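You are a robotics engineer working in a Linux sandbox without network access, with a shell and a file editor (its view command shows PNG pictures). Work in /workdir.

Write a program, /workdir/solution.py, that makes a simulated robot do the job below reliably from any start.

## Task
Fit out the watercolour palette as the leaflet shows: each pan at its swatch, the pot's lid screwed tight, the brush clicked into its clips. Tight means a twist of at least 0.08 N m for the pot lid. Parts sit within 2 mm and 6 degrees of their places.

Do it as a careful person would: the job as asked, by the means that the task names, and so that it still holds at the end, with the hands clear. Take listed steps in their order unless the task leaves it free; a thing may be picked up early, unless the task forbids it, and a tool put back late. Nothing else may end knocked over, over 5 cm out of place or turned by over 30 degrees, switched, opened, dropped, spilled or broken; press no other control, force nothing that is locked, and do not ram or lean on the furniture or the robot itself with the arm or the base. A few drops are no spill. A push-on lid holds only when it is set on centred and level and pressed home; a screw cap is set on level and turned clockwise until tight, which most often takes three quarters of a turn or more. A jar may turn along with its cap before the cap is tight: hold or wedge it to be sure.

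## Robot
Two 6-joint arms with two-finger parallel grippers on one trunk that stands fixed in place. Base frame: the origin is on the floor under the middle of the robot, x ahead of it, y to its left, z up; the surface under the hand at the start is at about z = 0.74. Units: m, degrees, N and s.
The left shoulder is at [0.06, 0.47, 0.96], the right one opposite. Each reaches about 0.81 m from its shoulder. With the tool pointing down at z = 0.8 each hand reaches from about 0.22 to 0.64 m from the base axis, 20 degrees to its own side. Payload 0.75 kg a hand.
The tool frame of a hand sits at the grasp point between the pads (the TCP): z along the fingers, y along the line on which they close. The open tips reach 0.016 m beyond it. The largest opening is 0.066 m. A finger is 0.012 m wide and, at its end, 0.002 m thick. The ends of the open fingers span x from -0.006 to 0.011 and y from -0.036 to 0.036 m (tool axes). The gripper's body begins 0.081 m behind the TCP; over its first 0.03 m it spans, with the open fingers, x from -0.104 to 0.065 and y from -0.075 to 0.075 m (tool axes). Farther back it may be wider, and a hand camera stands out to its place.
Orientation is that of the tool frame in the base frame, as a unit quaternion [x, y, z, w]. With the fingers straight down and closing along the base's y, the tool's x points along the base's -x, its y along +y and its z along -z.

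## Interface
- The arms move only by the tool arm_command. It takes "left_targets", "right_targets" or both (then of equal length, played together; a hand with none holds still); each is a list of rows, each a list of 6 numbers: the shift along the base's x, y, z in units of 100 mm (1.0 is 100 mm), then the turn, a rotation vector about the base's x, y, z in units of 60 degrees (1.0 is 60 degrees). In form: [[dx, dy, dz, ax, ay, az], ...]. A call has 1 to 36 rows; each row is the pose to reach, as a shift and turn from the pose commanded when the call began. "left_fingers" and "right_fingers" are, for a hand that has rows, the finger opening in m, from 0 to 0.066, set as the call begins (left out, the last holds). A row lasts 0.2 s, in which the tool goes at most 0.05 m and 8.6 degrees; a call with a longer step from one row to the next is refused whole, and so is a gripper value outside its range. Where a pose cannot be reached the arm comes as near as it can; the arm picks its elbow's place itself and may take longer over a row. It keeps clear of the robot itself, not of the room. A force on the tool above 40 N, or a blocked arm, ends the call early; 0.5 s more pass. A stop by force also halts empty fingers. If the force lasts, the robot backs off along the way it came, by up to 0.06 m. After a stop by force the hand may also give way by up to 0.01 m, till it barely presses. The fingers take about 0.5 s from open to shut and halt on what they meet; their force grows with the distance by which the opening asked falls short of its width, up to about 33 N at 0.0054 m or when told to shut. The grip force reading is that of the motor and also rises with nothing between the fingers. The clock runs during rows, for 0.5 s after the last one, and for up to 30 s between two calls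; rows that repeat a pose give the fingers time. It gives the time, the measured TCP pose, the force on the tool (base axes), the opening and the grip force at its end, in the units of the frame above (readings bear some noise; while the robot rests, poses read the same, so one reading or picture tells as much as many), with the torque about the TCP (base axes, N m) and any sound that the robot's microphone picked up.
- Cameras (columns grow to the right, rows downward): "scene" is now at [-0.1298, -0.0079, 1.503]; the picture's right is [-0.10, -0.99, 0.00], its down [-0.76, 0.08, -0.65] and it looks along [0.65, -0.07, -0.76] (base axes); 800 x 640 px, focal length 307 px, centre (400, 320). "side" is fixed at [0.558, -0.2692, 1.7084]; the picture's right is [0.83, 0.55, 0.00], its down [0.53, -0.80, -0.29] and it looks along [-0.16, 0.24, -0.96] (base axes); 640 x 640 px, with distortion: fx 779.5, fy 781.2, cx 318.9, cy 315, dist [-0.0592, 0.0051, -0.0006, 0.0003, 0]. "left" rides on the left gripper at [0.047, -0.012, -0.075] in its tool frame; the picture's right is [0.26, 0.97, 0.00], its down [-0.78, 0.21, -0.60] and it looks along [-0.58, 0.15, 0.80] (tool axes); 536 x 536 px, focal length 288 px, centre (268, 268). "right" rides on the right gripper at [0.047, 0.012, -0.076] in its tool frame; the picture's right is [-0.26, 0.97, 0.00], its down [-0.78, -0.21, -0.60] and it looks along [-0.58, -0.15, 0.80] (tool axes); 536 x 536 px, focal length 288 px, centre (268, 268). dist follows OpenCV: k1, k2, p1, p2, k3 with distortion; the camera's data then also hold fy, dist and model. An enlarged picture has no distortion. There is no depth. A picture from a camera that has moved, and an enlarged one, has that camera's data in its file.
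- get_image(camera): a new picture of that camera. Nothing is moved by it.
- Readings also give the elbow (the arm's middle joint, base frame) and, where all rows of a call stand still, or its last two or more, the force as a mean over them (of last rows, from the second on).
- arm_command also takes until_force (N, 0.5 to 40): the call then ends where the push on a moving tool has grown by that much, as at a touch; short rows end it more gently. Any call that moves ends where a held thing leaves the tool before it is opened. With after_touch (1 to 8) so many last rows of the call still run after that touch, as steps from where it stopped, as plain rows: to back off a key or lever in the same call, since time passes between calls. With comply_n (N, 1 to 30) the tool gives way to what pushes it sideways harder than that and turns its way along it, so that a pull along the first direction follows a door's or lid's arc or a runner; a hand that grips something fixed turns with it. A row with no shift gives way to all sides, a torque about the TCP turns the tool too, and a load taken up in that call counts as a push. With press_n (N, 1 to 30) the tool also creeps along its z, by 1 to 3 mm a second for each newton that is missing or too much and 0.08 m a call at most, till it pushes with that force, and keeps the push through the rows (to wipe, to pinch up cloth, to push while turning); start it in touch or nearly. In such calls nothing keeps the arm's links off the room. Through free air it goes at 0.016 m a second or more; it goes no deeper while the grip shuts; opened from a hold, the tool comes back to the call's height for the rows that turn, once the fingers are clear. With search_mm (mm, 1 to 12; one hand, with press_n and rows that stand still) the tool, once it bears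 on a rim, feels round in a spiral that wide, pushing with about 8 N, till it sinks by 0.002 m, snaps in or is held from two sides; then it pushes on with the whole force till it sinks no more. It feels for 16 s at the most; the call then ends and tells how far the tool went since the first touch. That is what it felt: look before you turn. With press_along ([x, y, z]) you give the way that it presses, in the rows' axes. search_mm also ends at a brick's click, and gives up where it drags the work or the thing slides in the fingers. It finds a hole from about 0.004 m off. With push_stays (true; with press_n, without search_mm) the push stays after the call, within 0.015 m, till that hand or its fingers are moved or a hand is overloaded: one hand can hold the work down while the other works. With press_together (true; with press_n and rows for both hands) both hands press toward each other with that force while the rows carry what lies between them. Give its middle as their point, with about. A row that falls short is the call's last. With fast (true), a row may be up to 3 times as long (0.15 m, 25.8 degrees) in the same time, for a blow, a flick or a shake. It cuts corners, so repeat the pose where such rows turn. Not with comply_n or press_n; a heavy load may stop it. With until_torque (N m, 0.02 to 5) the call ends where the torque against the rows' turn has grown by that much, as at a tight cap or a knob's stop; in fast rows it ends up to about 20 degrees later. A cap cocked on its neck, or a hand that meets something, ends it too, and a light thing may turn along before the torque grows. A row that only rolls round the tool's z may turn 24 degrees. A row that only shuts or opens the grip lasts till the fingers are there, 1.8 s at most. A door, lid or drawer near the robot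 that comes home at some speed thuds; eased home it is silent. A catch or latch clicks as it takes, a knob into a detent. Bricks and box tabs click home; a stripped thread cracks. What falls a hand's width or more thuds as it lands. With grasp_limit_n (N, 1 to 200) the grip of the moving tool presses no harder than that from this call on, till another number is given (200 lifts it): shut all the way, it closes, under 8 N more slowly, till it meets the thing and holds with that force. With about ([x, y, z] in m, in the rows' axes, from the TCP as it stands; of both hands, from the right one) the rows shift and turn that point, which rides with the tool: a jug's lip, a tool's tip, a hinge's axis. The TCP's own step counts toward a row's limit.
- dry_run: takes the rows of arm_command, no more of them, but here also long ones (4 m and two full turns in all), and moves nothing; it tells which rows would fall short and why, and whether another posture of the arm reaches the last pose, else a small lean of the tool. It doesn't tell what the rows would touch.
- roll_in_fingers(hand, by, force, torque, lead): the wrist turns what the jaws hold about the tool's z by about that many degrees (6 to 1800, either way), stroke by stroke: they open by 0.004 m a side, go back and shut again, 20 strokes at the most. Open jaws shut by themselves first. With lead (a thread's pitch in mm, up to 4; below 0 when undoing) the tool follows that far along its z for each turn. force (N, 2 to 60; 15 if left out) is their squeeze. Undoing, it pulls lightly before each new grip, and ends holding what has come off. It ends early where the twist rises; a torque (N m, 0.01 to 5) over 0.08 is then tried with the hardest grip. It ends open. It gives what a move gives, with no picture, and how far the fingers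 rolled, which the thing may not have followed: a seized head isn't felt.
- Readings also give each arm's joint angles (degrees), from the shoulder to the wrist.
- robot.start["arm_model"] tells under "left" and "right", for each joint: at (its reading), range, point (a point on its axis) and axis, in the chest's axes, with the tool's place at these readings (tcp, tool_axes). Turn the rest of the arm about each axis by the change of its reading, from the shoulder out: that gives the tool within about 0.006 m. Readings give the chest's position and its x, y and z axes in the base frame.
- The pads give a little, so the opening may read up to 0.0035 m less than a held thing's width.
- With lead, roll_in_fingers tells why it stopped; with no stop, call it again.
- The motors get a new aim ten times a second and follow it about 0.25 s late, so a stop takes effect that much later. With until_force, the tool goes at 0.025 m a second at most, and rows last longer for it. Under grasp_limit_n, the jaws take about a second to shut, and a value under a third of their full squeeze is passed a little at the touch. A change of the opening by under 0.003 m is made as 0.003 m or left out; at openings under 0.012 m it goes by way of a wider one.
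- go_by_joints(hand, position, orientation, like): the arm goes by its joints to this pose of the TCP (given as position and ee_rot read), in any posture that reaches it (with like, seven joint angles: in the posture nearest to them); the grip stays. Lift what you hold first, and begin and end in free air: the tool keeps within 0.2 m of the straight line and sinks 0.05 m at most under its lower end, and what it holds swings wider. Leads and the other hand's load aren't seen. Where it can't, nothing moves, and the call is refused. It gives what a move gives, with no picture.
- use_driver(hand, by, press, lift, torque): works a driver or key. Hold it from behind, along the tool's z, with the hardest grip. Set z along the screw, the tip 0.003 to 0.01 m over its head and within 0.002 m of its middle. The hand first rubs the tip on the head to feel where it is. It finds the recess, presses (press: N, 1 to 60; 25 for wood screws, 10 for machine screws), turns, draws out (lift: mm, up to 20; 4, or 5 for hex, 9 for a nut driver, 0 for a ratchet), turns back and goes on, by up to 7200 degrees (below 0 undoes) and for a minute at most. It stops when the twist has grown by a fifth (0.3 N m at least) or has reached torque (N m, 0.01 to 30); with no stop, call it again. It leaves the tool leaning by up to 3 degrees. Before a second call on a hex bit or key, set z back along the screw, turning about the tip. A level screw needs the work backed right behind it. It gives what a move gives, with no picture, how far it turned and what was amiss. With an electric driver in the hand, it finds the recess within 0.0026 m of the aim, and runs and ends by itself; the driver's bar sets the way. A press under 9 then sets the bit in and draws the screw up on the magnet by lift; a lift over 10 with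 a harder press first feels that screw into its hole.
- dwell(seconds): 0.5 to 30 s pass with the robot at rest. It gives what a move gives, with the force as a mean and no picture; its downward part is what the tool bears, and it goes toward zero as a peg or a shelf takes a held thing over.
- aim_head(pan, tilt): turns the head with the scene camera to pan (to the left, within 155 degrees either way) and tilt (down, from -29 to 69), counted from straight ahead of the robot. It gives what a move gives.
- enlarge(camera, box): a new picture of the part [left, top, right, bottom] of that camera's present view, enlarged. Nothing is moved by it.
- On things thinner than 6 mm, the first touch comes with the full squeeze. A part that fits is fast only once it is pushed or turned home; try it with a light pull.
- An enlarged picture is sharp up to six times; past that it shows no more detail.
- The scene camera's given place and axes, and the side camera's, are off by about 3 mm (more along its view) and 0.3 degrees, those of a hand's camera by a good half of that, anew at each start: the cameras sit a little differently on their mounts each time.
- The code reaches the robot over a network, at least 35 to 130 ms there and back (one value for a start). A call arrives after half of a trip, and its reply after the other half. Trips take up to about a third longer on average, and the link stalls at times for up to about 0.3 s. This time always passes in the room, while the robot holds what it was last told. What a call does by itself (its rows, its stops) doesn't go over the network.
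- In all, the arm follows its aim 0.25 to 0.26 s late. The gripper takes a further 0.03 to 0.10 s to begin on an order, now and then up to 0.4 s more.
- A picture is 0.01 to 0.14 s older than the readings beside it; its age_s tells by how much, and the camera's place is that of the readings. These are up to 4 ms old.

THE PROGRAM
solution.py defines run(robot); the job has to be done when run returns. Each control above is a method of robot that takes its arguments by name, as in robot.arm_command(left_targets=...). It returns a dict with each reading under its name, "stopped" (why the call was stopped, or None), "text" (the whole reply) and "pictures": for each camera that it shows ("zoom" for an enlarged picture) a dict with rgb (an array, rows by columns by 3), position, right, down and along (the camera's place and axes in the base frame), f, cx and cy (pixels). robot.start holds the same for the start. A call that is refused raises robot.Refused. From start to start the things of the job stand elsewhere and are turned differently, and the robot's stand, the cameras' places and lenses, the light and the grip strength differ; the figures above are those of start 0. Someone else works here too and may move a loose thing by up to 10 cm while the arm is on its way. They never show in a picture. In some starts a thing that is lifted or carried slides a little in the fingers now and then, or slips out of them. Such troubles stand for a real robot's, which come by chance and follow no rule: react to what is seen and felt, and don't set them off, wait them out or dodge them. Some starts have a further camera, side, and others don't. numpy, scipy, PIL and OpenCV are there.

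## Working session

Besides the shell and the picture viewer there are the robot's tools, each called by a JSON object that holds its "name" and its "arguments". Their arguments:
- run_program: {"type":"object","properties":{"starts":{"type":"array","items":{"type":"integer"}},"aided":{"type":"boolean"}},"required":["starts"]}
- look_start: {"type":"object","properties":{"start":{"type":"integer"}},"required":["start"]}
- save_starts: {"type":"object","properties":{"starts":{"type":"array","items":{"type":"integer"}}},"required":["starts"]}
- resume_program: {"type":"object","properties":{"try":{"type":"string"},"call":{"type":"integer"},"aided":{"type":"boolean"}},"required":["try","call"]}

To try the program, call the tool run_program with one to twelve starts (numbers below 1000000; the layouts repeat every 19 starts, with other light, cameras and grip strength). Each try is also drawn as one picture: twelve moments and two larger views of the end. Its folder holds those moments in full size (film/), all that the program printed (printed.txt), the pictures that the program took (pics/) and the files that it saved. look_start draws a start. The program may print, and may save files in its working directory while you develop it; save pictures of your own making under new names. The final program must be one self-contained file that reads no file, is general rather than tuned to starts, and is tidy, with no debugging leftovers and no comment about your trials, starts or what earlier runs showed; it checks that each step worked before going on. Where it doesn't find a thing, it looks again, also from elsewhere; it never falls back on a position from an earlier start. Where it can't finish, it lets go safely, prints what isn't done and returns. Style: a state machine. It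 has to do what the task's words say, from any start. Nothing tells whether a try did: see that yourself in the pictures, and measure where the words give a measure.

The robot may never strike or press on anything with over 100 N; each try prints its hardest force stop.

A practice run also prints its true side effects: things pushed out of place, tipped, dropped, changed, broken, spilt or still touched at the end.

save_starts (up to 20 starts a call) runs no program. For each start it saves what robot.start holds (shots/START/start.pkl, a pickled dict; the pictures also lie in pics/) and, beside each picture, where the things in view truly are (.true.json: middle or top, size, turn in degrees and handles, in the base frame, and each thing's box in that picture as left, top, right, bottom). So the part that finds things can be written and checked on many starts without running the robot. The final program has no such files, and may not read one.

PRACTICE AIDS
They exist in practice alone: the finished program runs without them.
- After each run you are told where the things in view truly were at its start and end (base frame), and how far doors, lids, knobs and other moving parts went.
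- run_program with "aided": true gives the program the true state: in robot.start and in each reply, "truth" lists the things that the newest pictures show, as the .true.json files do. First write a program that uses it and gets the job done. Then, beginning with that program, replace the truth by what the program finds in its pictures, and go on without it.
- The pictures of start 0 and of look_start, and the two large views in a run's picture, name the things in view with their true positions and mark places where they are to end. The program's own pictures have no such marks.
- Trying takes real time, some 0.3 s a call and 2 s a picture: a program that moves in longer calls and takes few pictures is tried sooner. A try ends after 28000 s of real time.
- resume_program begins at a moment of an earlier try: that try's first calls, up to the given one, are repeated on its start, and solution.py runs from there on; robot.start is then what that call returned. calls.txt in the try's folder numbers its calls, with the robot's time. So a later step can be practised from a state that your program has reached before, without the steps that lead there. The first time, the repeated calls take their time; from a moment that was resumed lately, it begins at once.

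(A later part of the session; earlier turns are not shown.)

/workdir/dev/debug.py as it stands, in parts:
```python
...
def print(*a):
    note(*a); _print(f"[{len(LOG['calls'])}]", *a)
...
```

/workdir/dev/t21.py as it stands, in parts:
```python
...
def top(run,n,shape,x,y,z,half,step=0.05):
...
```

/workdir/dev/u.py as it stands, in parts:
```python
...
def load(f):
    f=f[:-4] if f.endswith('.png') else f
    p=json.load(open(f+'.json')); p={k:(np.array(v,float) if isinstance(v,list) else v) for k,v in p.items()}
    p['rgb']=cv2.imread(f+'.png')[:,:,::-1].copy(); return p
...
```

```bash
cd /workdir && python3 - <<'E'
import pickle,glob
for r in sorted(glob.glob('runs/01[6-9]*/log.pkl')):
    L=pickle.load(open(r,'rb'))
    for e in L['calls']:
        if 'heard' in e['res'].get('text',''): print(r,e['n'],e['state'],repr(e['res'].get('heard')),[k for k in e['res'] if 'hear' in k])
E
python3 dev/show.py 019_start0 -c 19 46; python3 dev/show.py 019_start5 -c 28 49; cat > dev/t24.py <<'E'
from t21 import *
a=[top('019_start0',46,'Palette',45,-96,3,(18,16),.08),top('019_start5',49,'Palette',45,-96,3,(18,16),.08),top('017_start0',156,'Palette',45,-96,3,(18,16),.08),top('017_start2',155,'Palette',45,-96,3,(18,16),.08)]
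cv2.imwrite('/workdir/v/a.png',np.hstack(a))
E
cd dev; python3 t24.py
```

```text
runs/019_start0/log.pkl 33 clip 'snap' ['heard']
runs/019_start5/log.pkl 41 clip 'snap' ['heard']
19 clip travel/go r 11 [332.95 -52.92 790.09] off [ 0.7 -1.2 -0.5] 0.2d F [-6. -7.  2.] gap 0.0073 
20 pic r Brush 1.00/0.36 d[-0.05 -0.28  0.32 -0.01 -0.56 -0.03] Palette 0.90/0.09 d[-1.55 -1.02  0.39  0.03  0.28  0.35]
21 clip settle/go r 2 [332.51 -49.   777.95] off [0.9 1.9 1.5] 0.3d F [1. 1. 3.] gap 0.0073 
22 clip settle/go r 2 [332.52 -51.32 775.64] off [ 0.9 -0.4 -0.8] 0.2d F [ 3.  4. -0.] gap 0.0073 
23 pic r Brush 0.96/0.35 d[-0.01 -0.15  0.09 -0.   -0.17  0.27] Palette 0.98/0.07 d[-0.42 -0.32  0.55 -0.49 -0.27 -0.01]
24 clip settle/go r 2 [331.68 -51.55 777.79] off [ 0.4 -1.1  0.5] 0.3d F [-6. -9.  1.] gap 0.0073 
25 clip settle/go r 2 [332.32 -49.16 777.76] off [1.1 1.3 0.5] 0.3d F [-3. -5.  2.] gap 0.0073 
26 clip settle/go r 2 [331.42 -48.36 777.76] off [0.2 2.1 0.5] 0.2d F [ 5.  8. -2.] gap 0.0073 
27 clip settle/go r 2 [330.06 -52.3  775.26] off [-1.2 -1.9 -2. ] 0.3d F [ 7. 10. -4.] gap 0.0073 
28 clip settle/go r 2 [330.81 -51.89 777.27] off [-0.4 -1.5  0. ] 0.5d F [-0. -0. -4.] gap 0.0073 
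29 clip feel_down/go r 2 [330.9  -48.95 777.27] off [-0.3  1.5  2. ] 0.4d F [ 0. -0.  2.] gap 0.0073 
30 clip feel_down/go r 2 [330.78 -52.   774.96] off [-0.5 -1.6 -0.3] 0.4d F [-3. -5.  2.] gap 0.0073 
31 clip feel_down/go r 2 [331.99 -49.95 772.98] off [0.7 0.5 0. ] 0.2d F [-2. -4.  2.] gap 0.0073 
32 clip feel_down/go r 2 [331.08 -50.23 771.49] off [-0.2  0.2  0.5] 0.2d F [2. 1. 3.] gap 0.0073 
33 clip feel_down/go r 2 [330.89 -50.14 770.29] off [-0.3  0.3  0.8] 0.2d F [-5. -8.  3.] gap 0.0071 
34 clip feel_down/go r 2 [330.98 -50.17 770.16] off [-0.3  0.3  1.9] 0.1d F [-4. -4.  8.] gap 0.0071 
35 clip feel_down/go r 2 [330.98 -50.17 770.16] off [-0.3  0.3  2. ] 0.1d F [-1. -1. 12.] gap 0.0071 
36 clip go r 2 [330.98 -50.17 770.16] off [ 0. -0. -0.] 0.0d F [-1. -2. 10.] gap 0.0071 
37 clip go r 2 [330.88 -50.17 770.16] off [-0.1 -0.   0. ] 0.0d F [ 0.  0. 14.] gap 0.0071 
38 clip go r 2 [330.89 -50.14 769.99] off [-0.1  0.  -0.2] 0.3d F [-1. -0. 19.] gap 0.0071 
39 clip go r 2 [330.78 -51.03 765.2 ] off [-0.2 -0.9 -4.8] 0.5d F [ 1.  2. 19.] gap 0.0071 
40 clip go r 2 [330.88 -51.03 765.  ] off [-0.1 -0.9 -0.2] 0.5d F [-1. -2. 31.] gap 0.0071 
41 clip go r 2 [330.87 -50.93 764.9 ] off [-0.1 -0.8 -0.1] 0.5d F [-4. -5. 34.] gap 0.0071 
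42 clip go r 2 [330.78 -50.93 765.  ] off [-0.2 -0.8  0.1] 0.5d F [-6. -8. 34.] gap 0.0071 
43 clip go r 2 [330.88 -51.06 765.08] off [ 0.1 -0.1  0.1] 0.2d F [-2. -4.  3.] gap 0.0071 
44 clip let_go/set_fingers r 1 [330.36 -50.66 765.17] off [-0.4  0.3  0.2] 0.2d F [-0. -2.  4.] gap 0.0143 
45 clip let_go/go r 3 [330.46 -51.35 799.05] off [ 0.1 -0.7 -1.1] 0.5d F [ 0. -1. -5.] gap 0.0143 
46 pic r Brush 0.94/1.00 d[ 0.13  1.03  0.02  0.07  2.68 -0.19] Palette 0.96/0.15 d[ 0.24  0.79 -0.08  0.3   0.32 -0.19]
28 clip settle/go r 2 [336.08 -79.75 772.68] off [-1.3 -0.5 -1.6] 0.3d F [ 6.  8. -5.] gap 0.0072 
29 clip settle/go r 2 [337.87 -79.06 775.05] off [0.5 0.2 0.7] 0.3d F [ 2.  4. -4.] gap 0.0072 
30 clip feel_down/go r 2 [337.81 -78.58 775.36] off [0.5 0.6 2.3] 0.5d F [-2. -3.  1.] gap 0.0072 
31 clip feel_down/go r 2 [338.11 -78.77 774.18] off [0.8 0.4 0.8] 0.5d F [2. 2. 2.] gap 0.0072 
32 clip feel_down/go r 2 [336.06 -80.34 770.17] off [-1.3 -1.1 -2. ] 0.5d F [-4. -8.  2.] gap 0.0072 
33 clip feel_down/go r 2 [336.32 -78.96 768.82] off [-1.   0.3  0.7] 0.3d F [-6. -6.  4.] gap 0.0072 
34 clip feel_down/go r 2 [338.13 -77.75 767.7 ] off [0.8 1.5 0.9] 0.4d F [-4. -4.  7.] gap 0.0072 
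35 clip feel_down/go r 2 [338.01 -77.84 767.69] off [0.7 1.4 2. ] 0.4d F [0. 1. 6.] gap 0.0072 
36 clip feel_down/go r 2 [338.12 -77.95 767.69] off [0.8 1.3 2. ] 0.4d F [3. 5. 8.] gap 0.0072 
37 clip feel_down/go r 2 [337.5  -78.44 767.56] off [0.2 0.8 1.9] 0.2d F [-0.  0.  8.] gap 0.0072 
38 clip feel_down/go r 2 [337.62 -78.44 767.56] off [0.3 0.8 2. ] 0.2d F [-0. -0. 11.] gap 0.0072 
39 clip go r 2 [337.64 -78.45 767.57] off [ 0. -0.  0.] 0.1d F [ 0.  0. 12.] gap 0.0072 
40 clip go r 2 [337.74 -78.45 767.57] off [ 0.1 -0.   0. ] 0.1d F [-2. -4. 15.] gap 0.0072 
41 clip go r 2 [337.94 -78.63 765.84] off [ 0.3 -0.2 -1.7] 0.2d F [-4. -5. 19.] gap 0.0072 
42 clip go r 2 [338.04 -78.63 765.84] off [ 0.4 -0.2  0. ] 0.2d F [-0. -2. 29.] gap 0.0072 
43 clip go r 2 [338.14 -78.73 765.83] off [ 0.5 -0.3 -0. ] 0.4d F [ 0.  0. 34.] gap 0.0072 
44 clip go r 2 [338.24 -78.73 765.83] off [ 0.6 -0.3  0. ] 0.4d F [-1. -1. 39.] gap 0.0072 
45 clip go r 2 [338.24 -78.73 765.83] off [ 0.6 -0.3 -0. ] 0.4d F [-6. -7. 39.] gap 0.0072 
46 clip go r 2 [337.73 -78.43 765.63] off [-0.5  0.3 -0.2] 0.1d F [ 0. -0.  5.] gap 0.0072 
47 clip let_go/set_fingers r 1 [337.73 -78.23 765.74] off [-0.5  0.5 -0.1] 0.1d F [1. 3. 2.] gap 0.0141 
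48 clip let_go/go r 3 [337.49 -78.29 801.05] off [-0.2 -0.1  0.3] 0.2d F [ 1. -0. -5.] gap 0.0141 
49 pic r Brush 0.90/0.79 d[-0.19  0.16 -0.54 -0.6   3.37  0.62] Palette 0.97/0.18 d[-0.24 -0.14 -0.51  0.16 -0.03 -0.02]
```

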